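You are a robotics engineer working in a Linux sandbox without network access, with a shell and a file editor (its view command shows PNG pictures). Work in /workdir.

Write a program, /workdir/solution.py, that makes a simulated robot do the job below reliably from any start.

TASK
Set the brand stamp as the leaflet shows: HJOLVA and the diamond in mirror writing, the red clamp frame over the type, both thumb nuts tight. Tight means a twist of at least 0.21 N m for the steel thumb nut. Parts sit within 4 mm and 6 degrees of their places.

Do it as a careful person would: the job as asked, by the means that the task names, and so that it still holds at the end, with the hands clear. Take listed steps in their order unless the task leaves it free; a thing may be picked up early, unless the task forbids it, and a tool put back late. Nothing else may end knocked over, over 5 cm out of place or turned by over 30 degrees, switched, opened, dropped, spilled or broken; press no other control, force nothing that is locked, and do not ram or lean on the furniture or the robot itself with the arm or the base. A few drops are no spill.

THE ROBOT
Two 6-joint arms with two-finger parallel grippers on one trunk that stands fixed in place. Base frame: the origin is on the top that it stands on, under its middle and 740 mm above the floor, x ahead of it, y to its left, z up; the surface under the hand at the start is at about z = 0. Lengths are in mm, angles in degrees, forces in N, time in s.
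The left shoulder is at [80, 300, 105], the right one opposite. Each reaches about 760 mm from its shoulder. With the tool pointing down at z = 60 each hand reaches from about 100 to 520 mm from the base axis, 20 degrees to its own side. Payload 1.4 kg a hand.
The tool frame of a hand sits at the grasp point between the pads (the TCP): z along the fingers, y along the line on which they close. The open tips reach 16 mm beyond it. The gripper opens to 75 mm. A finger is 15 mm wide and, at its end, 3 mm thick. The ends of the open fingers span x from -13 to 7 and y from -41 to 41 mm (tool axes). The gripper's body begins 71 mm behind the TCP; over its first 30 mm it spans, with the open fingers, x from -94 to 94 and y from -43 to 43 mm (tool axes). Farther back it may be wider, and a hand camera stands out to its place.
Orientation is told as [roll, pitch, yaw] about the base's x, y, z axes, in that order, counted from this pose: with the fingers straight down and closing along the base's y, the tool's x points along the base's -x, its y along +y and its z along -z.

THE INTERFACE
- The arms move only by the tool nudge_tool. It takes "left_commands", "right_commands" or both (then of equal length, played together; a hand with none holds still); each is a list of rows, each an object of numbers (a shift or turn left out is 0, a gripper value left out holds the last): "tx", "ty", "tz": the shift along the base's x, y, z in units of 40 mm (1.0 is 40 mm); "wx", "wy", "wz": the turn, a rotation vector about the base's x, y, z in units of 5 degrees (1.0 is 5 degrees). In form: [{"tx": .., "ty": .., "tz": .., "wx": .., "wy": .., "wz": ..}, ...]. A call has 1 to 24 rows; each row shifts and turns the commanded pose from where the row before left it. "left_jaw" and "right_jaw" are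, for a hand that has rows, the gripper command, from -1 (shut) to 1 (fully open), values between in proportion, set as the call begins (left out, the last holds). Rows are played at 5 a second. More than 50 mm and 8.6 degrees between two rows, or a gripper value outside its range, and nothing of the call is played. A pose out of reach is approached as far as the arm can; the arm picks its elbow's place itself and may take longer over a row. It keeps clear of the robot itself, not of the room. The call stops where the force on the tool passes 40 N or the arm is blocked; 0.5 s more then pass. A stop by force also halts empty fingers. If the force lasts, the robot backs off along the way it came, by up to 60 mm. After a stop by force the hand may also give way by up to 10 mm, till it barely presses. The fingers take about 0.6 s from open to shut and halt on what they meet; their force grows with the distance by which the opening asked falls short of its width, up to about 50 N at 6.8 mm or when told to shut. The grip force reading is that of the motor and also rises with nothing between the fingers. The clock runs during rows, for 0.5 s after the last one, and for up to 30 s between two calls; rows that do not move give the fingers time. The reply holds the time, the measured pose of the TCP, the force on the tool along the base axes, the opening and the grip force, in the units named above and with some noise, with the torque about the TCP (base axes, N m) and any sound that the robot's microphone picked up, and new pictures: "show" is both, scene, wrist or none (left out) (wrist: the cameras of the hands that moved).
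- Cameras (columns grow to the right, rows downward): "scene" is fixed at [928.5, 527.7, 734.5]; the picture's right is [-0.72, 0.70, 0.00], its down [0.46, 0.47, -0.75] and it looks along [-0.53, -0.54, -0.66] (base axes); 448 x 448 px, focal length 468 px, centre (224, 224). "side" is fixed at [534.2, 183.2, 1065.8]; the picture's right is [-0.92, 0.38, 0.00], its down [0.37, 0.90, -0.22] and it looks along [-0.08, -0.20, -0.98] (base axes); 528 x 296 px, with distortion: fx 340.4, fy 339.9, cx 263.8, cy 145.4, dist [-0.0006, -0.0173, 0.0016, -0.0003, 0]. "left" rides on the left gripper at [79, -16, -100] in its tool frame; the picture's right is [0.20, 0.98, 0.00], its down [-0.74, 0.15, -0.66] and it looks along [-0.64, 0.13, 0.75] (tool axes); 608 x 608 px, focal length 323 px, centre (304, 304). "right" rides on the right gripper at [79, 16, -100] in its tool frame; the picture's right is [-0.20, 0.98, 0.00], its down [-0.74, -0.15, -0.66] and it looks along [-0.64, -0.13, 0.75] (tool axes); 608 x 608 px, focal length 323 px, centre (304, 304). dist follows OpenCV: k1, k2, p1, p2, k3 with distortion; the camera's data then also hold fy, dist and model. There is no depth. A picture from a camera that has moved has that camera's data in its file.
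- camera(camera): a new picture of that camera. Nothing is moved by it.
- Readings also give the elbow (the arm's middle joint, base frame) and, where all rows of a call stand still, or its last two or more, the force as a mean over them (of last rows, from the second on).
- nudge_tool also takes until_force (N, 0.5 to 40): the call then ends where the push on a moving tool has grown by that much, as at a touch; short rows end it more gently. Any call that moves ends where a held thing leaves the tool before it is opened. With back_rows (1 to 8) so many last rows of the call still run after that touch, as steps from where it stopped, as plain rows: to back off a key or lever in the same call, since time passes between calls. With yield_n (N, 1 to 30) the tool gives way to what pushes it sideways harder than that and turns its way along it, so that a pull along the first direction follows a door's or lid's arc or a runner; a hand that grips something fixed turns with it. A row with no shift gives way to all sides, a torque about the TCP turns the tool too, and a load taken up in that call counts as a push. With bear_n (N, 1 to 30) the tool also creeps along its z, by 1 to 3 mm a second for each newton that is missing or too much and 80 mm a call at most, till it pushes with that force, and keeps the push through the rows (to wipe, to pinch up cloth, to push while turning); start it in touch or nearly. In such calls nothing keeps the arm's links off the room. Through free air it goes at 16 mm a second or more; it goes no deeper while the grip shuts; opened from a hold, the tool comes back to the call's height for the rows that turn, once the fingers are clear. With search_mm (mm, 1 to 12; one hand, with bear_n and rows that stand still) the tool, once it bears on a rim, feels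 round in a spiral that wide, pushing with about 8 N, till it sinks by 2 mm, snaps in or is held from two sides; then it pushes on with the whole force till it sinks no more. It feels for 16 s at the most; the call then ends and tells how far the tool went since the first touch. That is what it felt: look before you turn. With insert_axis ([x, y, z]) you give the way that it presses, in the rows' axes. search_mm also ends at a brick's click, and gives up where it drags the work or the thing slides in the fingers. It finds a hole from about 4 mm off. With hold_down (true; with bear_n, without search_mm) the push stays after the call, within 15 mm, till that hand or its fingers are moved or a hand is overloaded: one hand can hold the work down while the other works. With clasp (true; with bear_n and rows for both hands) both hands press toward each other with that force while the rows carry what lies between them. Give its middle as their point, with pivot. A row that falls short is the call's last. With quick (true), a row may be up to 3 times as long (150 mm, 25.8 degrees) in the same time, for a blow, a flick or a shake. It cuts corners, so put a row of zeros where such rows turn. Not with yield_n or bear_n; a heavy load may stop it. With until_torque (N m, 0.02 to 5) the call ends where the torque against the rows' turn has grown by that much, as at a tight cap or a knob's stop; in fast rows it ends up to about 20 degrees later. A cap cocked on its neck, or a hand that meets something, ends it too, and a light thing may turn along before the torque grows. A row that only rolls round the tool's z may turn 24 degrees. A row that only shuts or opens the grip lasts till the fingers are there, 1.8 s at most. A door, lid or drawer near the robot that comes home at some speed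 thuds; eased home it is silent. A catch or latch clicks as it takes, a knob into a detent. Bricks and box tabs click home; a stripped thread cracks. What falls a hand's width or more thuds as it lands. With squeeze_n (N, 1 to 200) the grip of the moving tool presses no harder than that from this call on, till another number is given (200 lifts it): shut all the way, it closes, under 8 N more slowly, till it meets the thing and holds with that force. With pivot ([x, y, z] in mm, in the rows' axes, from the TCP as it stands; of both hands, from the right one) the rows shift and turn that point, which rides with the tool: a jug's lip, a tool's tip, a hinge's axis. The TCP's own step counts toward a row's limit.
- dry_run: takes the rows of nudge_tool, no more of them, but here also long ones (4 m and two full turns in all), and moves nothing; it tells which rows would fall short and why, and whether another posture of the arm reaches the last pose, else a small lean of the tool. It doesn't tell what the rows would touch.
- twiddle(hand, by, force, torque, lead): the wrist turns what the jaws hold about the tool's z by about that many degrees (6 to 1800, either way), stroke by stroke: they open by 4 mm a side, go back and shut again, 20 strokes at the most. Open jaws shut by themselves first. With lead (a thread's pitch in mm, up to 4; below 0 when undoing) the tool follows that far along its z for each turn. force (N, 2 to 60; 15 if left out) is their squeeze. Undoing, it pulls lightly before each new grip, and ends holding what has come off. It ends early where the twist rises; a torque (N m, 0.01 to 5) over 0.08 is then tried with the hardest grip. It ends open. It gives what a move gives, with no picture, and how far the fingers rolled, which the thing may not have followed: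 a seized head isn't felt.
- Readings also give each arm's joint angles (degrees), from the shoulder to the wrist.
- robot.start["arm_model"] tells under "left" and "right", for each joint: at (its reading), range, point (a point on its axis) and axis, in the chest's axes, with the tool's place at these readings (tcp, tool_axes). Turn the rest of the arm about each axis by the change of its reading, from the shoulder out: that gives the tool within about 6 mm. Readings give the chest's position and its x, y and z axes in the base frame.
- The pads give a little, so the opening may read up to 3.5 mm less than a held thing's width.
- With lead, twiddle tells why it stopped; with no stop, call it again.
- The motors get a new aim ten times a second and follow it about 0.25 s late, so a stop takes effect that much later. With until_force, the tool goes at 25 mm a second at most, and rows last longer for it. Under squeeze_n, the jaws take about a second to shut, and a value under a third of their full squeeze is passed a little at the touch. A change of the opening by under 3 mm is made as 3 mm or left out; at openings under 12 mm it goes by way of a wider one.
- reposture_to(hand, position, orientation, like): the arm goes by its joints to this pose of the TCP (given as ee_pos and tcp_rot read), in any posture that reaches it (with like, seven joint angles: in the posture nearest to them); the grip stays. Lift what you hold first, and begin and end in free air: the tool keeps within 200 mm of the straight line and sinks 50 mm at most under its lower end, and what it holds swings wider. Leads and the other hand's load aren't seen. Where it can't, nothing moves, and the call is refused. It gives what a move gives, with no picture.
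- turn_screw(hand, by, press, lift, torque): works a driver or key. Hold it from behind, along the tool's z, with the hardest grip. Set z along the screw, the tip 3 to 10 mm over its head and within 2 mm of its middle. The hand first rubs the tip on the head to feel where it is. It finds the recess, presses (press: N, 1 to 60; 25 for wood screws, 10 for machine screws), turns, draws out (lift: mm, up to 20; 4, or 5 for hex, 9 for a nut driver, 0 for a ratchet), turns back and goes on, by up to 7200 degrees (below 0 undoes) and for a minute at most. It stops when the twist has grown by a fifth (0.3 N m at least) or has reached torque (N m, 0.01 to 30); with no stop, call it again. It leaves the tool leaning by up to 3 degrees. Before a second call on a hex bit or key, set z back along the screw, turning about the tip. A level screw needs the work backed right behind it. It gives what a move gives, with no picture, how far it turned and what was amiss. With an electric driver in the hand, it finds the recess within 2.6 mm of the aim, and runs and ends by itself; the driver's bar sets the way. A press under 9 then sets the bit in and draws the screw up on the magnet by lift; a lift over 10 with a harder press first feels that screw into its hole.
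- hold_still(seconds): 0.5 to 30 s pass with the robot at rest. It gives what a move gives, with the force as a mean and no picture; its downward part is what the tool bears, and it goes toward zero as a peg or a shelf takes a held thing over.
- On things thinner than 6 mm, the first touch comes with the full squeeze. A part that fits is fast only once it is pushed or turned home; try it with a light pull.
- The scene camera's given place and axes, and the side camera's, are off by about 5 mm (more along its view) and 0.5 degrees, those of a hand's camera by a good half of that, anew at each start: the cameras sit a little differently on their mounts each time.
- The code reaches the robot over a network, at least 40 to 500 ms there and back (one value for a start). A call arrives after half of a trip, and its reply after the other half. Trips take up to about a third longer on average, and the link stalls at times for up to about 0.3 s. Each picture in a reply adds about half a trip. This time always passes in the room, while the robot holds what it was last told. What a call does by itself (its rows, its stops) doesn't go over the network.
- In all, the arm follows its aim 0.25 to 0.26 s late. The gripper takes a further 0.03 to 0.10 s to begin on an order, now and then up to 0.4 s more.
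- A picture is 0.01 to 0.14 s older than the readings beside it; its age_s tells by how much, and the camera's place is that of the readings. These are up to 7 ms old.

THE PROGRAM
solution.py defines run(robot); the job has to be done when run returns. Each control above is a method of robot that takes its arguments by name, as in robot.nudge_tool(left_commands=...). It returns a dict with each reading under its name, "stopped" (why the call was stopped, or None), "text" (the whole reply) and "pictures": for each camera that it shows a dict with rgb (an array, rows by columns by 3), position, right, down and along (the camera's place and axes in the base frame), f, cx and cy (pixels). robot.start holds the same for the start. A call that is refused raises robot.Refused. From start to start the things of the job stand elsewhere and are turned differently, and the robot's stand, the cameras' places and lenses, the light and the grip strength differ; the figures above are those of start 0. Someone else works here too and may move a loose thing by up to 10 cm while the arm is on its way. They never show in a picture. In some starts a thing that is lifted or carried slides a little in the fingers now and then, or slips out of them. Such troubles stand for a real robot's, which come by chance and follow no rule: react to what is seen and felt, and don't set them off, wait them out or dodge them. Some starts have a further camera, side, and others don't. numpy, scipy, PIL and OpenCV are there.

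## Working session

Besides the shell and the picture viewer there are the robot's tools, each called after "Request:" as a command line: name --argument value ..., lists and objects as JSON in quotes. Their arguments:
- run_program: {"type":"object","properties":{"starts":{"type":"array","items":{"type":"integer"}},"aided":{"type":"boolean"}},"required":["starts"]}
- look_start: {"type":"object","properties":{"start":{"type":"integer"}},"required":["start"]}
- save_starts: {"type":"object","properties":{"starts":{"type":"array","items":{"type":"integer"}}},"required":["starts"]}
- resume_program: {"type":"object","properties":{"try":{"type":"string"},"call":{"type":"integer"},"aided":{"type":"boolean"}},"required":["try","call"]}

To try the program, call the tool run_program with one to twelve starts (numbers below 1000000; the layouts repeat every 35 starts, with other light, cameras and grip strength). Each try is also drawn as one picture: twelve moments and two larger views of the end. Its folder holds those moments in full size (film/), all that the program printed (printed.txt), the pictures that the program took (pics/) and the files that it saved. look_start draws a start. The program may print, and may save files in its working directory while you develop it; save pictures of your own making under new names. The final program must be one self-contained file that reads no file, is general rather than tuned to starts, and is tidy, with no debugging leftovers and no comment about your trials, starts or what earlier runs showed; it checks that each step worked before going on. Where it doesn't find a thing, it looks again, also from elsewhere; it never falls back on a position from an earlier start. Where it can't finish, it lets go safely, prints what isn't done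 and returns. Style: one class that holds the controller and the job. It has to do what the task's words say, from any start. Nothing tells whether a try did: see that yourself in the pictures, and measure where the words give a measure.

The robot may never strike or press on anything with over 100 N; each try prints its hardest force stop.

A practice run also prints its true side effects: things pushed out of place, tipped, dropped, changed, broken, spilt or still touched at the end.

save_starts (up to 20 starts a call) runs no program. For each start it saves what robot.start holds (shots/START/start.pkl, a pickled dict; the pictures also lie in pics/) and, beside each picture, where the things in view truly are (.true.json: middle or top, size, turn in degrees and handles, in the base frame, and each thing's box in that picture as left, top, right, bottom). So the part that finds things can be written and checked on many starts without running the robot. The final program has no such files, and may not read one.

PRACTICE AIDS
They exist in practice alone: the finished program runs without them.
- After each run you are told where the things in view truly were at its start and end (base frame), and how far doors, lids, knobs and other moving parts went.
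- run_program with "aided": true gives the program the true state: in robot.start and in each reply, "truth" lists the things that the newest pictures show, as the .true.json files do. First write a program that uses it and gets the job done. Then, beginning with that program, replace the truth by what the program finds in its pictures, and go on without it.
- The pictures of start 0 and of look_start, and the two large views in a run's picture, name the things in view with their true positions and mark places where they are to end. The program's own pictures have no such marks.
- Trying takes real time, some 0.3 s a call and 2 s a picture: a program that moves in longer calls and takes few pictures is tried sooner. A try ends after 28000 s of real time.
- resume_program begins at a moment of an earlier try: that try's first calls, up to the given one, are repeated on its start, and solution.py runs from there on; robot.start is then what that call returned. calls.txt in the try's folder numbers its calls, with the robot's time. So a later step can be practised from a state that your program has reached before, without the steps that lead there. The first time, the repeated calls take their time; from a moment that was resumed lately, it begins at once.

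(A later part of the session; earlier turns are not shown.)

```bash
cd /workdir; cat src/f_job.py | head -520
```

```text
# ---------------------------------------------------------------- the job
LOOSE = ["chase", *WIDTH, "frame", *NUTS]
RELEASE = {"frame": 68, **dict.fromkeys(NUTS, 37)}       # the opening that lets a fitted part go
TWIST = .34                                              # N m that a nut has to bear, with a margin over the task's
DRAG_STEP = 20
Sighting = namedtuple("Sighting", "side joints pose weight spot quality")


class Typesetter:
    """Drives both arms, keeps a map of the parts and sets the stamp. A step that fails raises RuntimeError."""

    def __init__(self, robot):
        self.robot, self.reply = robot, robot.start
        self.calibration = {side: CALIBRATION.copy() for side in SIDE}
        self.aim, self.goal, self.trail, self.first = {}, {}, {}, {}
        self.parking, self.working = {}, None
        self.held, self.in_hand = None, None      # the part in the working hand, and its pose in the tool's frame
        self.spots, self.guesses = [], []         # every place (x, y, yaw) where a part has been seen standing
        self.spot = {}                            # for each part on the table, which of these it stands at
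        self.seated = {}                          # for each part in the stamp, its pose on the chase
        self.astray = {}                          # for each part that neither stands nor sits right, its pose
        self.last_at, self.glimpsed = {}, {}      # where parts that are off the map were last, and where they seemed to be
        self.confirmed = None                     # the part that a look from a good viewpoint has just found in its place
        self.fallen = set()                       # types that have to be stood on the table before they are fitted
        self.lane = []                            # boxes round the room that has to stay free for the next move
        self.relays, self.stud = dict.fromkeys(LOOSE, 0), {}
        self.sightings, self.covariance = [], np.diag(np.tile(CALIBRATION_SD, 2) ** 2)
        self.leaflet, self.surveyed, self.snapshots, self.view = None, False, [], None
        self.tight = set()
        self.target, self.failures = None, []     # the arm and tool pose last aimed for, and those that went wrong

    # ------------------------------------------------------------ moving an arm
    def reading(self, side):
        rotation = Rotation.from_euler("xyz", self.reply[side + "_tcp_rot"], degrees=True).as_matrix()
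        return inverse(side, pose_of(rotation @ DOWN[:3, :3], self.reply[side + "_ee_pos"]))

    def joints(self, side):
        q = self.reading(side)
        return q + BEND * own_weight(side, q) - PLAY * np.tanh((self.aim.get(side, q) - q) / .3)

    def tool(self, side):
        return true_tool(side, self.joints(side), self.calibration[side])

    def mount(self, side):
        return true_mount(side, self.calibration[side])

    def joints_for(self, side, tool):
        return inverse(side, inv(foot_error(side, self.calibration[side])) @ tool) - self.calibration[side][:6]

    def opening(self, side):
        return self.reply[side + "_width"]

    def restate_aim(self, side):
        """Gives the motors their aim outright, as rows only shift it and their small errors add up."""
        tool = forward(side, self.aim[side])
        angles = Rotation.from_matrix(tool[:3, :3] @ DOWN[:3, :3].T).as_euler("xyz", degrees=True)
        with suppress(self.robot.Refused):
            self.reply = self.robot.reposture_to(hand=side, position=tool[:3, 3].tolist(), orientation=angles.tolist(),
                                                 like=list(self.reply[side + "_joint angles"]))

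    def take_over(self, side):
        """Makes the pose where the arm stands its aim."""
        q = self.reading(side)
        self.goal[side], self.trail[side] = self.joints(side), np.zeros(6)
        self.aim[side] = np.clip(q - DROOP * own_weight(side, q), LOW + 1, HIGH - 1)
        self.restate_aim(side)

    def play(self, side, aims, opening=None, show="none", **options):
        """Sends the motors through a list of joint aims."""
        aims = np.vstack([self.aim[side], aims])
        tools = forward(side, aims)
        steps = untwist(inv(tools[:-1]) @ tools[1:])
        counts = np.maximum(norm(steps[:, :3]) / 45, norm(steps[:, 3:]) / 8.2).astype(int) + 1
        aims = np.vstack([aims[0]] + [np.linspace(a, b, n + 1)[1:] for a, b, n in zip(aims, aims[1:], counts)])
        rows = rows_through(forward(side, aims))
        if opening is not None:
            options[side + "_jaw"] = float(np.clip(opening / 37.5 - 1, -1, 1))
        for i in range(0, len(rows), 24):
            options[side + "_commands"] = rows[i:i + 24]
            self.reply = self.robot.nudge_tool(show=show if i + 24 >= len(rows) else "none", **options)
            self.aim[side] = aims[min(i + 24, len(rows))]
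            if reason := self.reply["stopped"]:
                self.take_over(side)
                raise RuntimeError(f"the {side} arm was stopped: {reason}")

    def wait(self, side, rows=1, **options):
        self.play(side, [self.aim[side]] * rows, **options)

    def aim_for(self, side, q, trail, force=(0, 0, 0)):
        """The aim that brings the joints to q against gravity and friction, and pushes with a force."""
        weight = own_weight(side, q)
        load = 1.7 * (self.held is not None and self.held not in NUTS)
        return (q - (BEND + DROOP) * weight + trail * (FRICTION + PLAY + FRICTION_BY_LOAD * np.abs(weight))
                + aim_for_force(side, q, np.add(force, [0, 0, load])))

    def glide(self, side, path, force=(0, 0, 0), **options):
        if leeway(path).min() < -2:
            raise RuntimeError(f"the {side} arm does not reach that far")
        trails = []
        for step in np.diff(np.vstack([self.goal[side], path]), axis=0):
            self.trail[side] = np.clip(self.trail[side] + step / .15, -1, 1)
            trails.append(self.trail[side])
        aims = self.aim_for(side, path, np.array(trails), force)
        self.goal[side] = path[-1]
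        self.play(side, np.vstack([aims, aims[-1]]), **options)

    def line(self, side, tool, step=7., **options):
        start = true_tool(side, self.goal[side], self.calibration[side])
        way = untwist(inv(start) @ tool)
        count = int(max(norm(way[:3]), 3 * norm(way[3:])) / step) + 1
        self.glide(side, self.joints_for(side, between(start, tool, count)), **options)

    def push(self, side, force):
        self.glide(side, self.goal[side][None], force=force)

    def swing(self, side, waypoints, **options):
        path = [self.goal[side][None]]
        for q in waypoints:
            start = path[-1][-1]
            tools = forward(side, np.linspace(start, q, 21))
            steps = untwist(inv(tools[:-1]) @ tools[1:]) * 20
            t = np.linspace(0, 1, int(max(norm(steps[:, :3]).max() / 30, norm(steps[:, 3:]).max() / 6)) + 3)[1:, None]
            path.append(start + (t - .3 * np.sin(2 * np.pi * t) / (2 * np.pi)) * (q - start))
        self.glide(side, np.vstack(path[1:]), **options)
        if np.abs(self.joints(side) - self.goal[side]).max() > 6:
            self.take_over(side)
            raise RuntimeError(f"the {side} arm did not arrive")

    def settle(self, side, tolerance=.8, tries=7):
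        """Creeps against the joints' friction until the tool is where it should be."""
        for _ in range(tries):
            wanted, tool = true_tool(side, self.goal[side], self.calibration[side]), self.tool(side)
            miss = (tool - wanted)[:3, 3] * [1, 1, .5]
            if norm(miss) < tolerance and norm(untwist(tool @ inv(wanted))[3:]) < tolerance:
                return
            error = self.goal[side] - self.joints(side)
            way, off = np.sign(error), np.abs(error) > [.08, .2, .2, .15, .2, .3]
            expected = self.aim_for(side, self.goal[side], way)
            further = way * np.maximum(way * self.aim[side] + np.clip(.7 * np.abs(error), .12, 3), way * expected - .4)
            aim = np.where(way == np.sign(self.aim[side] - self.reading(side)), further, expected - .15 * way)
            self.trail[side] = np.where(off, way, self.trail[side])
            self.play(side, [np.where(off, aim, self.aim[side])] * 3)

    def wiggle(self, side, sideways, down, axes=np.eye(2, 3)):
        """Pushes down and, in turn, toward all sides."""
        aim = self.aim_for(side, self.goal[side], self.trail[side] * [0, 1, 1, 0, 0, 0], [0, 0, -down])
        circle = sideways * np.array(arc(0, 0, 1, 1, 0, 720, 22)) @ axes
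        self.play(side, [aim + aim_for_force(side, self.goal[side], force) for force in circle] + [aim])

    # ------------------------------------------------------------ finding a way
    def balls(self, side, opening):
        held = [placed(self.in_hand, part_balls(self.held))] if self.held and side == self.working else []
        return np.vstack([hand_balls(side, opening), *held])

    def other_arm(self, side):
        other = next(s for s in SIDE if s != side)
        balls = arm_balls(other, self.parking.get(other, self.goal[other]), self.calibration[other], hand_balls(other, 14))
        return np.vstack([balls, *[(60, 300 * SIDE[other], z, 55) for z in (20, 90)]])

    def room(self, side, without=()):
        boxes = [box for name in [*self.spot, *self.seated, *self.astray] if name not in without
                 for box in solids(name, self.pose(name), 0 if name == "chase" or name in self.seated else 3)]
        return Room(boxes, self.leaflet, self.other_arm(side), 0 if self.surveyed else 45)

    def travel(self, side, goal, opening=None):
        if self.working not in (None, side):
            self.park()
        self.working = side
        hand = self.balls(side, max(opening or 0, self.opening(side)))
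        waypoints = route(side, self.goal[side], goal, self.calibration[side], hand, self.room(side))
        if waypoints is None:
            raise RuntimeError(f"there is no clear way for the {side} arm")
        self.swing(side, waypoints, opening=opening)
        self.restate_aim(side)

    def approach(self, side, tool, height=HOVER, opening=None):
        """Takes the hand to a pose above a tool pose, and makes sure that the robot lets it go down from there."""
        self.target = side, tool
        self.travel(side, self.joints_for(side, above(tool, height)), opening)
        aims = [self.aim[side], self.aim_for(side, self.joints_for(side, tool), 0)]
        if "body" in self.robot.dry_run(**{side + "_commands": rows_through(forward(side, aims))})["text"]:
            raise RuntimeError(f"the {side} hand would come too close to the robot")

    def park(self):
        if self.working:
            self.travel(self.working, self.parking[self.working], 14)
        self.working = None

    def strain(self, side, tools):
        """How awkward it is for an arm to come down to each tool pose; infinite out of reach."""
        q = self.joints_for(side, np.stack([tools, above(tools)]))
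        room = leeway(q).min(0)
        return np.where(room > 3, 20 / np.maximum(room, 1) + (np.nan_to_num(q[0, ..., 4]) / 35) ** 2, np.inf)

    def effort(self, side, tools, opening, room):
        """The strain, with a cost for tight room on top."""
        cost, opening = self.strain(side, tools), np.broadcast_to(opening, len(tools))
        for arm, failed in self.failures:
            apart = untwist(inv(failed) @ tools)
            cost += 5 * (arm == side) * ((norm(apart[:, :3]) < 30) & (norm(apart[:, 3:]) < 26))
        for width in np.unique(opening):
            i = np.nonzero(np.isfinite(cost) & (opening == width))[0]
            for height in (0, 20, HOVER):
                q, hand = self.joints_for(side, above(tools[i], height)), hand_balls(side, width)
                gap = np.minimum(clearance(arm_balls(side, q, self.calibration[side], hand), room), own_clearance(side, q, hand))
                cost[i] += np.where(gap > 0, np.maximum(8 - gap, 0) / 6, np.inf)
                i = i[gap > 0]
        return cost

    # ------------------------------------------------------------ the map
    def pose(self, name):
        if name in self.seated:
            return self.pose("chase") @ self.seated[name]
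        return self.astray[name] if name in self.astray else planar(*self.spots[self.spot[name]])

    def forget(self, name):
        """Takes a part off the map. The chase, which others rest on, keeps a place that has yet to be confirmed."""
        pose = self.pose(name)
        self.last_at[name] = pose[:2, 3]
        for places in (self.spot, self.seated, self.astray, self.glimpsed):
            places.pop(name, None)
        if name == "chase":
            self.enter(name, pose)

    def enter(self, name, pose):
        """Gives a part a new place on the table, where no other part can stand."""
        for other in list(self.spot):
            if other not in ("chase", "frame") and name not in ("chase", "frame") and norm((self.pose(other) - pose)[:2, 3]) < 17:
                self.forget(other)
        self.astray.pop(name, None)
        self.spot[name] = len(self.spots)
        self.spots.append(np.array([pose[0, 3], pose[1, 3], yaw_of(pose)]))
        self.guesses.append(self.spots[-1])

    def misfits(self, sightings, state):
        calibration, spots = dict(zip(SIDE, state[:34].reshape(2, -1))), state[34:].reshape(-1, 3)
        sides, q, seen, weights, spot, _ = (np.array(column) for column in zip(*sightings))
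        for side in set(sides):
            i = sides == side
            seen[i] = true_tool(side, q[i], calibration[side]) @ true_mount(side, calibration[side]) @ seen[i]
        return (weights @ untwist(inv(seen) @ planar(*spots[spot].T))[..., None])[..., 0]

    def linearise(self, sightings, state):
        misfits = self.misfits(sightings, state)
        slopes = np.zeros(misfits.shape + state.shape)
        starts = [np.array([17 * (s.side == "right") for s in sightings]), np.array([34 + 3 * s.spot for s in sightings])]
        for start, size in zip(starts, (17, 3)):
            for k in range(size):
                step = np.zeros_like(state)
                step[start + k] = .01
                slopes[np.arange(len(start)), :, start + k] = (self.misfits(sightings, state + step) - misfits) / .01
        return misfits, slopes

    def state(self):
        return np.concatenate([*self.calibration.values(), *self.spots])

    def solve(self):
        """Adjusts both arms' calibration and all places to all sightings."""
        state, expected = self.state(), np.concatenate([CALIBRATION, CALIBRATION, *self.guesses])
        prior = 1 / np.r_[CALIBRATION_SD, CALIBRATION_SD, [40, 40, 15] * len(self.spots)] ** 2
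        for _ in range(3):
            misfits, slopes = self.linearise(self.sightings, state)
            trust = np.minimum(1, 3 / norm(misfits))[:, None]
            slopes, misfits = (slopes * trust[..., None] ** .5).reshape(-1, len(state)), (misfits * trust ** .5).ravel()
            info, pull = slopes.T @ slopes + np.diag(prior), slopes.T @ misfits + prior * (state - expected)
< truncated lines 266-277 >
...ighting(self.view.side, self.view.joints, fit.pose, fit_weight(fit, SHAPE[name]), self.spot.get(name), fit.quality)

    def surprise(self, name, fit):
        """How badly a fit agrees with the place where the part was: about 6 if it is still there."""
        if name not in self.spot:
            return np.inf
        misfit, slope = (a[0] for a in self.linearise([self.sighting(name, fit)], self.state()))
        covariance = np.diag(np.tile([9., 9, 4], len(self.spots) + 12)[2:])
        covariance[:len(self.covariance), :len(self.covariance)] = self.covariance
        return misfit @ np.linalg.solve(slope @ covariance @ slope.T + np.eye(6), misfit)

    def best_quality(self, name):
        """How well a part has been seen at its place on the map."""
        return max((s.quality for s in self.sightings if s.spot == self.spot.get(name)), default=0)

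    def note(self, name, fit):
        """Enters a part that was seen on the table. Returns False if the fit is too poor to overrule the map."""
        surprise, pose = self.surprise(name, fit), self.camera() @ fit.pose
        self.say("  saw", name, "q %.2f n %d s %.0f" % (fit.quality, fit.count, surprise), untwist(pose) if surprise > 70 else "")  #dbg
        if surprise > 70:
            moved = norm((pose - self.pose(name))[:2, 3]) if name in self.spot else np.inf
            distant = norm(app(fit.pose, SHAPE[name].middle)) > 280 and fit.quality < self.best_quality(name) + .05
            if moved < (25 if distant else 10 if name == "chase" and self.seated else 0):
                return True
            if fit.quality < min(self.best_quality(name), .87):
                return False
            if self.surveyed and name == "frame" and (pose[2, 3] > 6 or pose[2, 2] < .995):
                self.spot.pop(name, None)
                self.astray[name] = pose
                return True
            self.enter(name, pose)
        self.sightings.append(self.sighting(name, fit))
        return True

    # ------------------------------------------------------------ looking
    def camera(self):
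        return true_tool(self.view.side, self.view.joints, self.calibration[self.view.side]) @ self.mount(self.view.side)

    def scene(self, name):
        """The parts that may hide this one in the newest picture, or lie behind it."""
        back = inv(self.camera())
        names = [*self.seated, "chase"] if "chase" in self.spot else []
        held = [(SHAPE[self.held], inv(self.mount(self.view.side)) @ self.in_hand)] if self.held not in (None, name) else []
        return [(SHAPE[other], back @ self.pose(other)) for other in names if other != name] + held

    def measure(self, name, poses, spread, reaches=(8, 5, 3, 2.5), known=False):
        """The best fit of a part from some poses in the room, if the newest picture bears it out."""
        others = self.scene(name)
        fit = best_fit(self.view, SHAPE[name], [inv(self.camera()) @ pose for pose in poses], spread, others, reaches)
        if fit is None:
            return None
        quality, count, colour = (.77, 17, .45) if name in WIDTH else (.8, 17, .85) if name in NUTS else (.75, 40, .7)
        if (known or name not in NUTS) and fit.quality > .85 and fit.count > 2 * count:
            colour /= 2
        if known and name in ("chase", "frame"):
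            quality, count = (.65, 0) if fit.count > 100 else (quality, 20)
        sharp = fit.quality > quality + .1 * (fit.count < 32) and fit.count >= count
        if sharp and agreement(self.view, SHAPE[name], fit.pose, others)[1] > colour:
            return fit
        self.say("  no", name, "q %.2f n %d" % (fit.quality, fit.count), np.array(agreement(self.view, SHAPE[name], fit.pose, others))) if fit.quality > .6 else None  #dbg
        return None

    def snap(self, side):
        self.wait(side, show="wrist")
        rgb, camera = self.reply["pictures"][side]["rgb"], self.tool(side) @ self.mount(side)
        free = beside_hand(self.mount(side), self.opening(side)) & beside_balls(camera, self.other_arm(side))
        if not self.surveyed:
            self.snapshots.append((side, self.joints(side), rgb, free))
        if self.leaflet is not None:
            free = free & beside_leaflet(camera, self.leaflet)
        self.view = View(side, self.joints(side), balanced(rgb, camera, free), free)
        self.keep()  #dbg

    def same_way_round(self, name, pose):
        turned = name in EITHER_WAY_ROUND and name in self.spot and self.pose(name)[:2, 0] @ pose[:2, 0] < 0
        return pose @ turn(2, 180 * turned)

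    def look(self, side, expected=None):
        """Takes a wrist picture and enters all that it shows. Returns the names of the parts that were seen."""
        self.snap(side)
        self.say("look", side)  #dbg
        if self.held:
            self.check_hand(side)
        camera, fits = self.camera(), {}
        wanted = [name for name in LOOSE if name not in self.seated and name != self.held]
        for name, pose in find_types(self.view, camera):
            if name in wanted and not fits.get(name) and not self.on_chase(pose):
                poses = self.same_way_round(name, pose) @ turn(2, [0, 15, -15, 30, -30] if name == "O" else [0])
                fits[name] = self.measure(name, poses, [15, 15, 15, 4, 4, 6])
                self.glimpsed[name] = pose[:2, 3]
        for name in {"chase", "frame"} & set(wanted):
            pose, share = find_bar(self.view, camera, name)
            found = [self.same_way_round(name, pose)] if share > .4 else []
            poses = [self.pose(name), *found] if name in self.spot else found
            fits[name] = self.measure(name, [pose @ shift(x) for x in (0, 14, -14) for pose in poses], [12, 12, 12, 3, 3, 3])
        fits.update(self.nuts_in_view([name for name in NUTS if name in wanted]))
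        seen = [name for name, fit in fits.items() if fit and self.note(name, fit)]
        if expected in self.spot and expected not in seen and (fit := self.follow(expected)) and self.note(expected, fit):
            seen.append(expected)
        if seen:
            self.solve()
        lost = [name for name in wanted if self.surveyed and name not in self.spot and name not in seen and name != "chase"]
        return seen + [name for name in lost if self.find_astray(name)]

    def find_astray(self, name):
        """Whether the newest picture shows a part that has toppled or has come to lie on top of others."""
        camera = self.camera()
        fit = self.follow(name) if name in self.astray else None
        if name in WIDTH and not (fit and fit.quality > .9):
            parts = [(SHAPE[other], inv(camera) @ self.pose(other)) for other in self.spot] + self.scene(name)
            for pixel, patch in brass_blobs(self.view, parts):
                spot = on_plane(camera, pixel[None], WAIST)[0]
                if norm(spot - camera[:3, 3]) < 450 and abs(spot[1]) < 600:
                    poses, cover = outline_poses(camera, name, pixel, patch, FLOOR * self.on_chase(shift(*spot)))
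                    self.say("  blob", spot, "%.2f" % cover)  #dbg
                    if cover > .65:
                        self.glimpsed[name] = spot[:2]
                    if cover > .75 and norm(spot - camera[:3, 3]) < 330:
                        found = self.measure(name, poses, [7, 7, 7, 8, 8, 8])
                        if found and found.count >= 28 and found.quality > .88 and not (fit and fit.quality > found.quality - .05):
                            fit = found
        elif not fit and name == "frame":
            found = [find_bar(self.view, camera, name, level) for level in (12, 26, 40)]
            fit = self.measure(name, [pose for pose, share in found if share > .4], [12, 12, 12, 10, 8, 4], (14, 8, 5, 3, 2.5))
        elif not fit and name in NUTS:
            poses = [pose for level in (RIM, NUT_HOME, FLOOR + GLYPH_TOP) for pose in find_nuts(self.view, camera, level)
                     if self.on_chase(pose) and not any(norm((pose - self.pose(nut))[:2, 3]) < 20 for nut in self.seated if nut in NUTS)]
            fit = self.measure(name, poses, [8, 8, 8, 8, 8, 1], known=True)
        if fit:
            self.astray[name] = camera @ fit.pose
            self.say("  astray", name, untwist(self.astray[name]), "tilt %.0f q %.2f n %d" % (np.degrees(np.arccos(self.astray[name][2, 2])), fit.quality, fit.count))  #dbg
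        return bool(fit)

    def follow(self, name):
        """A part's fit near the pose where it is thought to be."""
        poses = shift([0, 4, -4, 0, 0], [0, 0, 0, 4, -4]) @ self.pose(name)
        return self.measure(name, poses, [6, 6, 6, 2, 2, 1] if name in NUTS else [6, 6, 6, 3, 3, 4], known=True)

    def share_in_view(self, name):
        return agreement(self.view, SHAPE[name], inv(self.camera()) @ self.pose(name), self.scene(name))[0]

    def on_chase(self, pose):
        return "chase" in self.spot and box_distance(app(inv(self.pose("chase")), pose[:3, 3]), SHAPE["chase"].half) < 5

    def nuts_in_view(self, names):
        """The nuts look alike, so each one that is seen is taken for the one that it fits best."""
        poses = [pose for pose in find_nuts(self.view, self.camera()) if not self.on_chase(pose)] if names else []
        fits = [fit for pose in poses if (fit := self.measure(NUTS[0], [pose], [8, 8, 5, 2, 2, 1]))]
        pairs = []
        for k, fit in enumerate(fits):
            for name in names:
                if name not in self.spot:
                    pairs.append((70, k, name))
                elif norm((self.camera() @ fit.pose - self.pose(name))[:2, 3]) < 130:
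                    pairs.append((self.surprise(name, fit), k, name))
        taken = {}
        for _, k, name in sorted(pairs):
            if name not in taken and k not in taken.values():
                taken[name] = k
        return {name: fits[k] for name, k in taken.items()}

    def check_hand(self, side):
        """Measures how the held part sits in the fingers."""
        if self.opening(side) < 15:
            raise RuntimeError(f"the {self.held} has left the fingers")
        spread = [5, 2, 5, 2, 2, 2] if self.held in NUTS else [6, 6, 6, 3, 5, 3]
        tool = self.tool(side)
        poses = [tool @ shift(x, 0, z) @ self.in_hand for x, z in ((0, 0), (0, 5), (5, 0), (-5, 0), (0, 10))]
        if fit := self.measure(self.held, poses, spread, known=True):
            change = untwist(inv(self.in_hand) @ self.mount(side) @ fit.pose)
            self.say("  in hand", change, "q %.2f n %d" % (fit.quality, fit.count))  #dbg
            if fit.quality > .9 or max(norm(change[:3]), norm(change[3:])) < 8:
                self.in_hand = self.mount(side) @ fit.pose

    def look_at(self, points, weights, used, expected=None):
        """Looks from the viewpoint that shows most of some weighted points. Returns the parts that were seen."""
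        choices = []
        for side in [self.working] if self.held else SIDE:
            q = viewpoints(side)
            cameras = true_tool(side, q, self.calibration[side]) @ self.mount(side)
            gain = sight(cameras, points, well_inside(beside_hand(self.mount(side), 14))) @ weights
            gain *= (1 - np.abs(q - self.goal[side]).max(1) / 700) * (1 if side == self.working else .8)
            for other, before in used:
                gain *= np.minimum(1, norm(q - before) / 50) if other == side else 1
            best = np.argsort(-gain)[:300]
            gap = clearance(arm_balls(side, q[best], self.calibration[side], self.balls(side, 14)), self.room(side))
            choices += [(gain[i], side, q[i]) for i in best[gap > 22][:1]]
        _, side, q = max(choices, key=lambda choice: choice[0])
        used.append((side, q))
        self.travel(side, q, None if self.held else 14)
        return self.look(side, expected)

    def is_lost(self, name):
        if name == "chase":
            return not self.best_quality(name)
        return name not in (*self.spot, *self.seated, *self.astray, self.held)

    def search(self, names, views=30):
        """Looks over the table, first of all where they were last, until these parts are on the map."""
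        points = grid(np.arange(20, 860, 28), np.arange(-520, 600, 28), [20])
        weights = np.exp(-(norm(points[:, :2] - [330, 50]) / 480) ** 2)
        weights *= (leaflet_distance(self.leaflet, points) > 15) & (norm(points[:, :2] - POLE) > POLE_FOOT[0])
        for name in filter(self.is_lost, set(names) & set(self.last_at)):
            weights *= 1 + 200 * np.exp(-(norm(points[:, :2] - self.last_at[name]) / 110) ** 4)
        used = []
        while missing := [name for name in names if self.is_lost(name)]:
            if len(used) == views:
                raise LookupError(f"the {' and the '.join(missing)} cannot be found")
            hints = [norm(points[:, :2] - self.glimpsed.pop(name)) < 30 for name in missing if name in self.glimpsed]
            self.look_at(points, weights + .1 * weights.sum() * sum(hints), used)
            for share, free in ((.85, self.view.free), (.55, beside_hand(self.mount(self.view.side), 14))):
                weights *= 1 - share * sight(self.camera(), points, well_inside(free))

    def inspect(self, name):
        """Looks at the whole of a part that is on the map, and searches for it if it is not there."""
        if name not in self.spot and name not in self.astray:
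            return
        shape, pose, used = SHAPE[name], self.pose(name), []
        points = app(pose, shape.middle + shape.half * grid(np.linspace(-1, 1, 7), (-1, 1), [0]))
        if not any(name in self.look_at(points, np.ones(len(points)), used, name) for _ in range(2)):
            self.forget(name)
            self.search([name])
        self.confirmed = name

    def place_leaflet(self, near=None):
        """Matches the leaflet's print to the pictures so far; to one arm's alone if the two arms' do not agree."""
        scene = self.robot.start["pictures"]["scene"]
        camera = pose_of(np.c_[scene["right"], scene["down"], scene["along"]], scene["position"])
        fixed = [(scene["rgb"], np.ones(scene["rgb"].shape[:2], bool), camera, scene["f"])] * (near is None)
        for sides in (SIDE, ["left"], ["right"]):
            pictures = [(rgb, free, true_tool(side, q, self.calibration[side]) @ self.mount(side), FOCAL)
                        for side, q, rgb, free in self.snapshots if side in sides]
            place, weight = find_leaflet(pictures + fixed, near)
            self.say("leaflet", sides, place, "%.2f" % weight)  #dbg
            if weight > .25:
                self.leaflet = planar(*place)
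                return

    def look_round(self):
        """Finds the leaflet, which the arms must keep clear of, and parks them."""
        for side in SIDE:
            self.look(side)
        for swing, roll in ((22, 0), (38, 0), (22, 50), (22, -50)):
            for side in SIDE:
```

```bash
cd /workdir; sed -n 262,280p src/f_job.py; echo ......; sed -n 520,880p src/f_job.py
```

```text
            misfits, slopes = self.linearise(self.sightings, state)
            trust = np.minimum(1, 3 / norm(misfits))[:, None]
            slopes, misfits = (slopes * trust[..., None] ** .5).reshape(-1, len(state)), (misfits * trust ** .5).ravel()
            info, pull = slopes.T @ slopes + np.diag(prior), slopes.T @ misfits + prior * (state - expected)
            for k, (side, (q, position)) in enumerate(self.first.items()):
                own = slice(17 * k, 17 * k + 17)
                miss = np.array([true_tool(side, q, c)[:3, 3] - position for c in state[own] + .01 * np.eye(18, 17, -1)])
                slope = (miss[1:] - miss[0]) / .01
                info[own, own] += slope @ slope.T
                pull[own] += slope @ miss[0]
            self.covariance = np.linalg.inv(info)
            state = state - self.covariance @ pull
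        self.calibration, self.spots = dict(zip(SIDE, state[:34].reshape(2, -1))), list(state[34:].reshape(-1, 3))

    def sighting(self, name, fit):
        return Sighting(self.view.side, self.view.joints, fit.pose, fit_weight(fit, SHAPE[name]), self.spot.get(name), fit.quality)

    def surprise(self, name, fit):
        """How badly a fit agrees with the place where the part was: about 6 if it is still there."""
......
            for side in SIDE:
                self.swing(side, [LOOKOUT + np.array([-swing, 0, 0, 0, 0, roll]) * SIDE[side]], opening=14)
                self.look(side)
            self.place_leaflet()
            if self.leaflet is not None:
                break
        else:
            raise RuntimeError("the leaflet has not been found")
        for name in [name for name in self.spot if leaflet_distance(self.leaflet, self.pose(name)[:3, 3]) < -15]:
            del self.spot[name]
        for side in SIDE:
            choices = PARKED + np.outer([0, -12, -25], np.eye(6)[0]) * SIDE[side]
            gap = clearance(arm_balls(side, choices, CALIBRATION, hand_balls(side, 14)), Room([], self.leaflet, None, 0))
            self.parking[side] = choices[np.argmax(np.minimum(gap, 35))]
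            self.swing(side, [self.parking[side]])

    def survey(self, _):
        """Puts the leaflet and all parts on the map."""
        if len(self.parking) < len(SIDE):
            self.look_round()
        self.search(LOOSE)
        self.inspect("chase")
        self.place_leaflet([*self.leaflet[:2, 3], yaw_of(self.leaflet)])
        self.surveyed, self.snapshots = True, []
        self.audit()  #dbg
        return True

    # ------------------------------------------------------------ choosing a grip
    def row_end(self, name):
        """Where along the chase the types before this one end."""
        before = list(WIDTH)[:list(WIDTH).index(name)]
        packed = sum(WIDTH[other] for other in before) - POCKET_END
        return max(packed, self.seated[before[-1]][0, 3] + WIDTH[before[-1]] / 2) if before else packed

    def goals(self, name):
        """The poses on the chase that are right for a part."""
        if name in NUTS:
            return shift(self.stud[name], 0, THREAD_START) @ turn(2, np.arange(0, 360, 20))
        place = shift(z=RIM) if name == "frame" else shift(min(self.row_end(name), POCKET_END - WIDTH[name]) + WIDTH[name] / 2, 0, FLOOR)
        return place @ turn(2, [0, 180] if name in EITHER_WAY_ROUND else [0])

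    def fitting_effort(self, side, name, tools):
        """For each way to hold a part, what it costs to fit it so, and the best of its goals."""
        goals = self.goals(name)
        on_chase = (goals[:, None] @ tools).reshape(-1, 4, 4)
        _, first, same = np.unique(on_chase.round(2).reshape(-1, 16) + 0, axis=0, return_index=True, return_inverse=True)
        poses = self.pose("chase") @ on_chase[first]
        cost = self.effort(side, poses, RELEASE.get(name, 35), self.room(side, [name])) + self.strain(side, shift(z=25) @ poses)
        cost = cost[same.ravel()].reshape(len(goals), -1)
        if name in NUTS:
            cost += (lean_of(tools) / 25) ** 4 / 2
        if name in WIDTH:
            cost += np.where(np.abs(tools[:, 1, 1]) > .99, 0, np.inf)
            cost += overhang(name, turn(2, yaw_of(goals))[:, None] @ tools) * {"diamond": 0, "J": .6, "H": 2}.get(name, .3)
        return cost.min(0), goals[cost.argmin(0)]

    def grip_options(self, name, use=None, without=()):
        """The best ways to take a part for a use, as (cost, arm, grip, opening, whether that grip itself serves the use)."""
        grips, options = grips_of(name, self.pose(name)), []
        serving, detour = dict.fromkeys(SIDE, np.inf), 0
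        if name in WIDTH and name in self.astray:
            detour = righting_cost(grips.tool)
        elif use:
            serving = {side: use(side, name, grips.tool)[0] for side in SIDE}
            detour = min((cost + grips.cost).min() for cost in serving.values()) + 5 + 20 * self.relays[name]
            if np.isinf(detour):
                raise LookupError(f"no arm reaches to where the {name} has to go")
        tools = self.pose(name) @ turn(2, grips.skew) @ grips.tool
        for side in SIDE:
            for spare, extra in ((24, 0), (13, 3), (7, 9)):
                opening = np.minimum(grips.width + spare + .4 * np.abs(grips.skew), 75)
                taking = self.effort(side, tools, opening, self.room(side, [name, *without])) + grips.cost + extra + .5 * (side != self.working)
                for direct, cost in ((True, taking + serving[side] + 5 * (grips.skew != 0)), (False, taking + detour)):
                    k = cost.argmin()
                    options.append((cost[k], side, Grip(*(column[k] for column in grips)), opening[k], direct))
        return sorted((option for option in options if np.isfinite(option[0])), key=lambda option: option[0])

    def choose_spot(self, side, name, use, release, rest):
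        """The cost and the pose of a free place for the held part, from which an arm can take it on; or None."""
        spots = planar(*grid(np.arange(130, 500, 30), np.arange(-330, 361, 30), np.arange(0, 360, 30)).T)
        tools = spots @ release @ inv(self.in_hand)
        cost = self.strain(side, tools) + norm((tools - self.tool(side))[:, :2, 3]) / 400
        cost += norm((spots - self.pose("chase"))[:, :2, 3]) / 150 if use else remoteness(spots[:, :3, 3]) / 150
        spots, tools, cost = (a[np.isfinite(cost)] for a in (spots, tools, cost))
        rooms = {other: self.room(other) for other in SIDE}
        free = clearance(placed(spots @ rest, part_balls(name)), rooms[side]._replace(floor=-99, boxes=rooms[side].boxes + self.lane))
        cost += np.where(free > 14, np.maximum(35 - free, 0) / 8, np.inf)
        grips, onward, totals = grips_of(name, rest), [], []
        for other in SIDE:
            serving = grips.cost + (righting_cost(grips.tool) if rest[2, 2] < .9 else use(other, name, grips.tool)[0] if use else 0)
            for k in np.argsort(serving)[:4]:
                onward.append((other, k))
                totals.append(cost + np.minimum(serving[k] + self.strain(other, spots @ rest @ grips.tool[k]), 500 + norm(spots[:, :2, 3] - [250, 0])))
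        totals = np.array(totals)
        for option, i in zip(*np.unravel_index(np.argsort(totals, axis=None)[:1500], totals.shape)):
            (other, k), total = onward[option], totals[option, i]
            total += self.effort(side, tools[i:i + 1], min(self.opening(side) + 20, 75), rooms[side])[0]
            if total < 500:
                total += self.effort(other, spots[i:i + 1] @ rest @ grips.tool[k], min(grips.width[k] + 24, 75), rooms[other])[0]
            if np.isfinite(total):
                return total, spots[i]
        return None

    # ------------------------------------------------------------ taking and putting down
    def take(self, side, name, grip, opening):
        """Takes a part and lifts it. Returns False if a look from close by calls for a new plan."""
        tool = self.pose(name) @ turn(2, grip.skew) @ grip.tool
        self.approach(side, tool, opening=opening)
        sure, self.confirmed = self.confirmed == name, None
        for height in (28, 0):
            seen = name in self.look(side, name)
            if name not in (*self.spot, *self.astray) or not (seen or sure or height == 0 and self.share_in_view(name) < .8):
                self.rise(side)
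                self.inspect(name)
                raise RuntimeError(f"the {name} was not seen under the hand")
            planned, tool = tool, self.pose(name) @ turn(2, grip.skew) @ grip.tool
            change = untwist(inv(planned) @ tool)
            blocked = np.isinf(self.effort(side, tool[None], opening, self.room(side, [name]))[0])
            if blocked or max(norm(change[:3]), 1.4 * norm(change[3:])) > 14:
                self.rise(side)
                return False
            self.line(side, above(tool, height), 5)
            self.settle(side, 1.3, 3)
        self.say("  pre", untwist(inv(tool) @ self.tool(side)))  #dbg
        if self.tool(side)[2, 3] - tool[2, 3] > 5:
            raise RuntimeError(f"the fingers did not get down beside the {name}")
        self.wait(side, 5, opening=0, squeeze_n=200)
        wider = self.opening(side) - grip.width
        in_hand = inv(turn(2, np.sign(grip.skew) * np.clip((wider + .4) / .26, 0, abs(grip.skew))) @ grip.tool)
        in_hand[[0, 2], 3] = (inv(self.tool(side)) @ self.pose(name))[[0, 2], 3]
        self.forget(name)
        self.say("  shut", self.opening(side))  #dbg
        if not -3.5 < wider < 2 + abs(grip.skew) / 3:
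            raise RuntimeError(f"the fingers did not get hold of the {name}")
        self.held, self.in_hand = name, in_hand
        self.line(side, above(tool), 6)
        return True

    def let_go(self, side, opening):
        """Opens the fingers and draws them up."""
        self.held = None
        self.push(side, [0, 0, 0])
        self.wait(side, 3, opening=opening)
        self.rise(side)

    def rise(self, side):
        tool = true_tool(side, self.goal[side], self.calibration[side])
        height = np.clip(88 - tool[2, 3], 0, HOVER)
        ways = np.array([shift(z=height) @ tool, above(tool, height)])
        self.line(side, ways[int(leeway(self.joints_for(side, ways[0])) < 1)], 6)

    def put_down(self, use=None):
        """Sets the held part on the table, upright if the hand can turn it so far."""
        side, name = self.working, self.held
        choices = [(cost + found[0], found[1] @ release, found[1] @ rest) for cost, release, rest in ways_down(name, self.in_hand)
                   if (found := self.choose_spot(side, name, use, release, rest))]
        if not choices:
            raise RuntimeError(f"there is no room to put the {name} down")
        _, release, rest = min(choices, key=lambda choice: choice[0])
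        self.say("RELAY", name, untwist(release), "%.0f" % lean_of(release @ inv(self.in_hand)))  #dbg
        self.approach(side, release @ inv(self.in_hand))
        self.look(side)
        tool, opening, room = release @ inv(self.in_hand), min(self.opening(side) + 20, 75), self.room(side)
        if (clearance(placed(rest, part_balls(name)), room._replace(floor=-99)) < 6
                or clearance(placed(tool, hand_balls(side, opening)), room._replace(floor=-8)) < -2):
            raise RuntimeError("the place is no longer free")
        self.line(side, above(tool, 10))
        self.settle(side, 1.5, 2)
        self.line(side, shift(z=-1) @ tool, 3, force=[0, 0, -2.5])
        pose = shift(*(self.tool(side) @ self.in_hand - release)[:2, 3]) @ rest
        self.relays[name] += 1
        if rest[2, 2] > .9:
            self.enter(name, pose)
        else:
            self.astray[name] = pose
        self.let_go(side, opening)
        if name in self.fallen:
            self.fallen.remove(name)
            self.relays[name] = 0
            self.inspect(name)

    def fetch(self, name, use=None):
        """One move toward holding a part in a way that serves a use. Returns the goal for that use once it is held so."""
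        if self.held not in (None, name):
            self.put_down()
        direct = name not in self.fallen
        if not self.held:
            self.search([name])
            options = self.grip_options(name, use)
            if not options:
                return self.make_room(name)
            cost, side, grip, opening, direct = options[0]
            self.say("PLAN", name, "%.1f" % cost, side, untwist(grip.tool @ DOWN), grip.skew, opening, direct)  #dbg
            self.fallen |= {name} & set(self.astray) & set(WIDTH)
            if not self.take(side, name, grip, opening):
                return None
        if use and direct:
            cost, goal = (a[0] for a in use(self.working, name, inv(self.in_hand)[None]))
            if np.isfinite(cost):
                return goal
        self.put_down(use)
        return None

    # ------------------------------------------------------------ bringing things within reach
    def gap(self, name, pose, other):
        """How far a part at these poses lies from another part."""
        balls = placed(pose, part_balls(name))
        return np.min([box_distance(app(back, balls[..., :3]), half) - balls[..., 3]
                       for back, half in solids(other, self.pose(other), 0)], (0, -1))

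    def make_room(self, name):
        """Takes away a neighbour that keeps the fingers from a part."""
        self.inspect(name)
        others = [other for other in [*self.spot, *self.astray] if other not in (name, "chase")]
        others = sorted(others, key=lambda other: self.gap(name, self.pose(name), other))[:4] + ["chase"]
        for count in range(len(others) + 1):
            if self.grip_options(name, without=others[:count]):
                break
        else:
            raise RuntimeError(f"the fingers cannot get at the {name}")
        for other in reversed(others[:count]):
            if other == "chase" and "frame" not in self.seated and not self.on_chase(self.pose(name)):
                return self.drag_chase(name)
            if other != "chase" and self.grip_options(other):
                self.lane = solids(name, self.pose(name), 110)
                return self.fetch(other)
        return None

    def trailing(self, stud, heading):
        """The chase's poses, a step apart, as it trails after a stud that is pulled one way."""
        head, tail = app(self.pose("chase"), [(stud, 0, 0), (-.47 * stud, 0, 0)])
        poses = []
        for point in app(planar(*head[:2], heading), np.outer(np.arange(17), [DRAG_STEP, 0, 0])):
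            axis = unit(point - tail)
            tail = point - 1.47 * STUD * axis
            poses.append(planar(*(point - STUD * axis)[:2], np.degrees(np.arctan2(stud * axis[1], stud * axis[0]))))
        return np.array(poses)

    def choose_drag(self, hemmed):
        """The arm, its poses along the way, the chase's poses, and the parts that lie in that way."""
        options, loose = [], [name for name in [*self.spot, *self.astray] if name != "chase"]
        around, lean = grid(np.arange(0, 360, 15), (0, 10, 20, 30, 38)).T
        for stud, aside in grid((-STUD, STUD), np.arange(-90, 91, 15)):
            poses = self.trailing(stud, yaw_of(self.pose("chase")) + 180 * (stud < 0) + aside)
            balls, tips = placed(poses, part_balls("chase")), app(poses, [(stud, 0, 0), (-stud, 0, 0)])
            gaps = {name: self.gap("chase", poses, name) for name in loose}
            cost = np.maximum(remoteness(tips).max(1) - 490, 0) / 6 + np.arange(len(poses)) / 5 + abs(aside) / 25
            for name, gap in gaps.items():
                cost += np.maximum.accumulate(gap < np.minimum(14, gap[0] - .5)) * (2 if remoteness(self.pose(name)[:3, 3]) < 620 else 99)
            if hemmed:
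                cost[(gaps[hemmed] < gaps[hemmed][0] + 45) | (gaps[hemmed].min() < gaps[hemmed][0] - .5)] = np.inf
            gap = clearance(balls, Room([], self.leaflet, None, -99))
            cost[np.maximum.accumulate(gap < min(15, gap[0] - .5)) | (np.arange(len(poses)) < 2)] = np.inf
            tools = shift(*tips[:, 0, :2].T, RIM + 2)[:, None] @ grip_pose("chase", around, lean)
            slip = np.cross(tools[0, :, :3, 1], unit(tips[-1, 0] - tips[0, 0]))[:, 2]
            for side in SIDE:
                strain = self.strain(side, tools)
                total = cost[:, None] + np.maximum.accumulate(strain) + (lean / 22) ** 2 + 5 * slip ** 2
                for end, k in zip(*np.unravel_index(np.argsort(total, axis=None)[:4], total.shape)):
                    in_way = [name for name, gap in gaps.items() if gap[:end + 1].min() < min(14, gap[0] - .5)]
                    effort = self.effort(side, tools[[0, end // 2, end], k], 24, self.room(side, LOOSE)).max()
                    options.append((total[end, k] + effort, side, tools[:end + 1, k], poses[:end + 1], in_way))
        cost, *choice = min(options, key=lambda option: option[0])
        if np.isinf(cost):
            raise LookupError("the chase is out of reach")
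        self.say("DRAG %.1f" % cost, choice[0], untwist(choice[2][-1]), "%.0f" % lean_of(choice[1][0]), choice[3])  #dbg
        return choice

    def draw_chase(self, _):
        """One move toward having both ends of the chase within reach. Returns whether they are."""
        if self.held:
            self.put_down()
        self.search(LOOSE)
        if remoteness(app(self.pose("chase"), [(-STUD, 0, 0), (STUD, 0, 0)])).max() < 578:
            self.lane = []
            return True
        self.drag_chase()
        return False

    def drag_chase(self, hemmed=None):
        """Pulls the chase by a stud, toward the arms or away from a part that it hems in; or first clears its way."""
        side, tools, poses, in_way = self.choose_drag(hemmed)
        self.lane = [box for pose in [*poses[:-1:2], poses[-1]] for box in solids("chase", pose, 15)[:1]]
        if in_way:
            self.fetch(in_way[0])
            return
        self.approach(side, tools[0], 45, 24)
        point = app(inv(poses[0]), tools[0, :3, 3])
        tools = shift(*(app(self.confirm_chase(side, point), point) - tools[0, :3, 3])) @ tools
        self.line(side, above(tools[0], 20))
        self.settle(side, 1.5, 3)
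        self.line(side, tools[0], 4)
        self.settle(side, 1.5, 3)
        self.wait(side, 5, opening=0, squeeze_n=200)
        self.say("  stud", self.opening(side))  #dbg
        if not 4 < self.opening(side) < 11:
            self.forget("chase")
            raise RuntimeError("the fingers did not get hold of the stud")
        way, pull, step = unit((tools[-1] - tools[0])[:3, 3]), 6., 1
        try:
            for _ in range(len(tools) + 15):
                self.line(side, tools[step], 4, force=pull * way)
                lag = way @ (tools[step] - self.tool(side))[:3, 3]
                self.say("  pull %.1f lag %.1f" % (pull, lag), untwist(inv(tools[step]) @ self.tool(side)), self.reply[side + "_ft_force"])  #dbg
                pull = np.clip(pull + np.clip(lag / 5, -3, 3), 0, 30)
                if lag < 12 and (step := step + 1) == len(tools):
                    break
        finally:
            self.enter("chase", poses[norm((tools - self.tool(side))[:, :3, 3]).argmin()])
            self.forget("chase")
        self.goal[side] = self.joints(side)
        self.let_go(side, 24)
        self.inspect("chase")

    def raking_effort(self, far, side, name, tools):
        """For each way to hold the frame, what it costs to sweep a far part closer with it, and the frame's first and last pose."""
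        heading, hand, tilt = grid(np.arange(0, 360, 5), (-90, 90), (5, 11) if far in NUTS else (5, 13, 21)).T
        part, lengths, room = self.pose(far), np.arange(0, 230, 22)[:, None], self.room(side, [name, far])._replace(floor=-99)
        starts = planar(*part[:2, 3], heading)
        behind, overlap = (48, 28) if far in NUTS else (52, 36 - tilt / 2)
        rakes = starts @ shift(-behind) @ turn(2, hand) @ shift(overlap, 0, -7) @ turn(1, tilt) @ shift(-FRAME_END)
        moves = pose_of(np.eye(3), lengths[..., None] * starts[:, :3, 0])
        gap, left = clearance(placed(moves @ part, part_balls(far)), room), awkwardness((moves @ part)[..., :3, 3])
        blocked = (gap < np.minimum(15, gap[0] - .5)) | (clearance(placed(moves @ rakes, part_balls(name)), room) < 8)
        cost = left / 5 + lengths / 60 + (tilt / 10) ** 2
        cost[np.maximum.accumulate(blocked) | (left > left[0] - 20) | (lengths < 60)] = np.inf
        usable = np.isfinite(cost).any(0)
        rakes = np.vstack([rakes[usable], rakes[usable] @ turn(2, 180)])
        moves, cost = np.tile(moves[:, usable], (1, 2, 1, 1)), np.tile(cost[:, usable], 2)
        efforts, ways = np.full(len(tools), np.inf), np.zeros((len(tools), 2, 4, 4))
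        for k, tool in enumerate(tools):
            i = np.isfinite(self.strain(side, rakes @ tool)) & (norm((rakes @ tool - part)[:, :2, 3]) > 100)
            if i.any():
                sweeps = np.stack(np.broadcast_arrays(rakes[i], moves[:, i] @ rakes[i]), 2).reshape(-1, 2, 4, 4)
                best = np.argsort(cost[:, i].ravel() + self.strain(side, sweeps @ tool).sum(1))[:12]
                effort = self.effort(side, (sweeps[best] @ tool).reshape(-1, 4, 4), 54, room._replace(floor=0))
                total = cost[:, i].ravel()[best] + effort.reshape(-1, 2).sum(1)
                efforts[k], ways[k] = total.min(), sweeps[best[total.argmin()]]
        return efforts, ways

    def draw_part(self, far):
        """One move toward having a part within reach, with the frame as a rake. Returns True when no more can be done."""
        self.search(LOOSE)
        if awkwardness(self.pose(far)[:3, 3]) < 40 or any(option[0] < 32 for option in self.grip_options(far)):
            return True
        try:
            way = self.fetch("frame", partial(self.raking_effort, far))
        except LookupError:
            return True
        if way is None:
            return False
        side, before = self.working, self.pose(far)
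        self.say("RAKE", far, side, untwist(way[0]), untwist(way[1])[:2], "%.0f" % lean_of(way[0] @ inv(self.in_hand)))  #dbg
        self.approach(side, way[0] @ inv(self.in_hand))
        self.look(side, far)
        self.search([far])
        if norm((self.pose(far) - before)[:2, 3]) > 10:
            return False
        first, last = way @ inv(self.in_hand)
        self.line(side, above(first, 20))
        self.line(side, first, 3)
```

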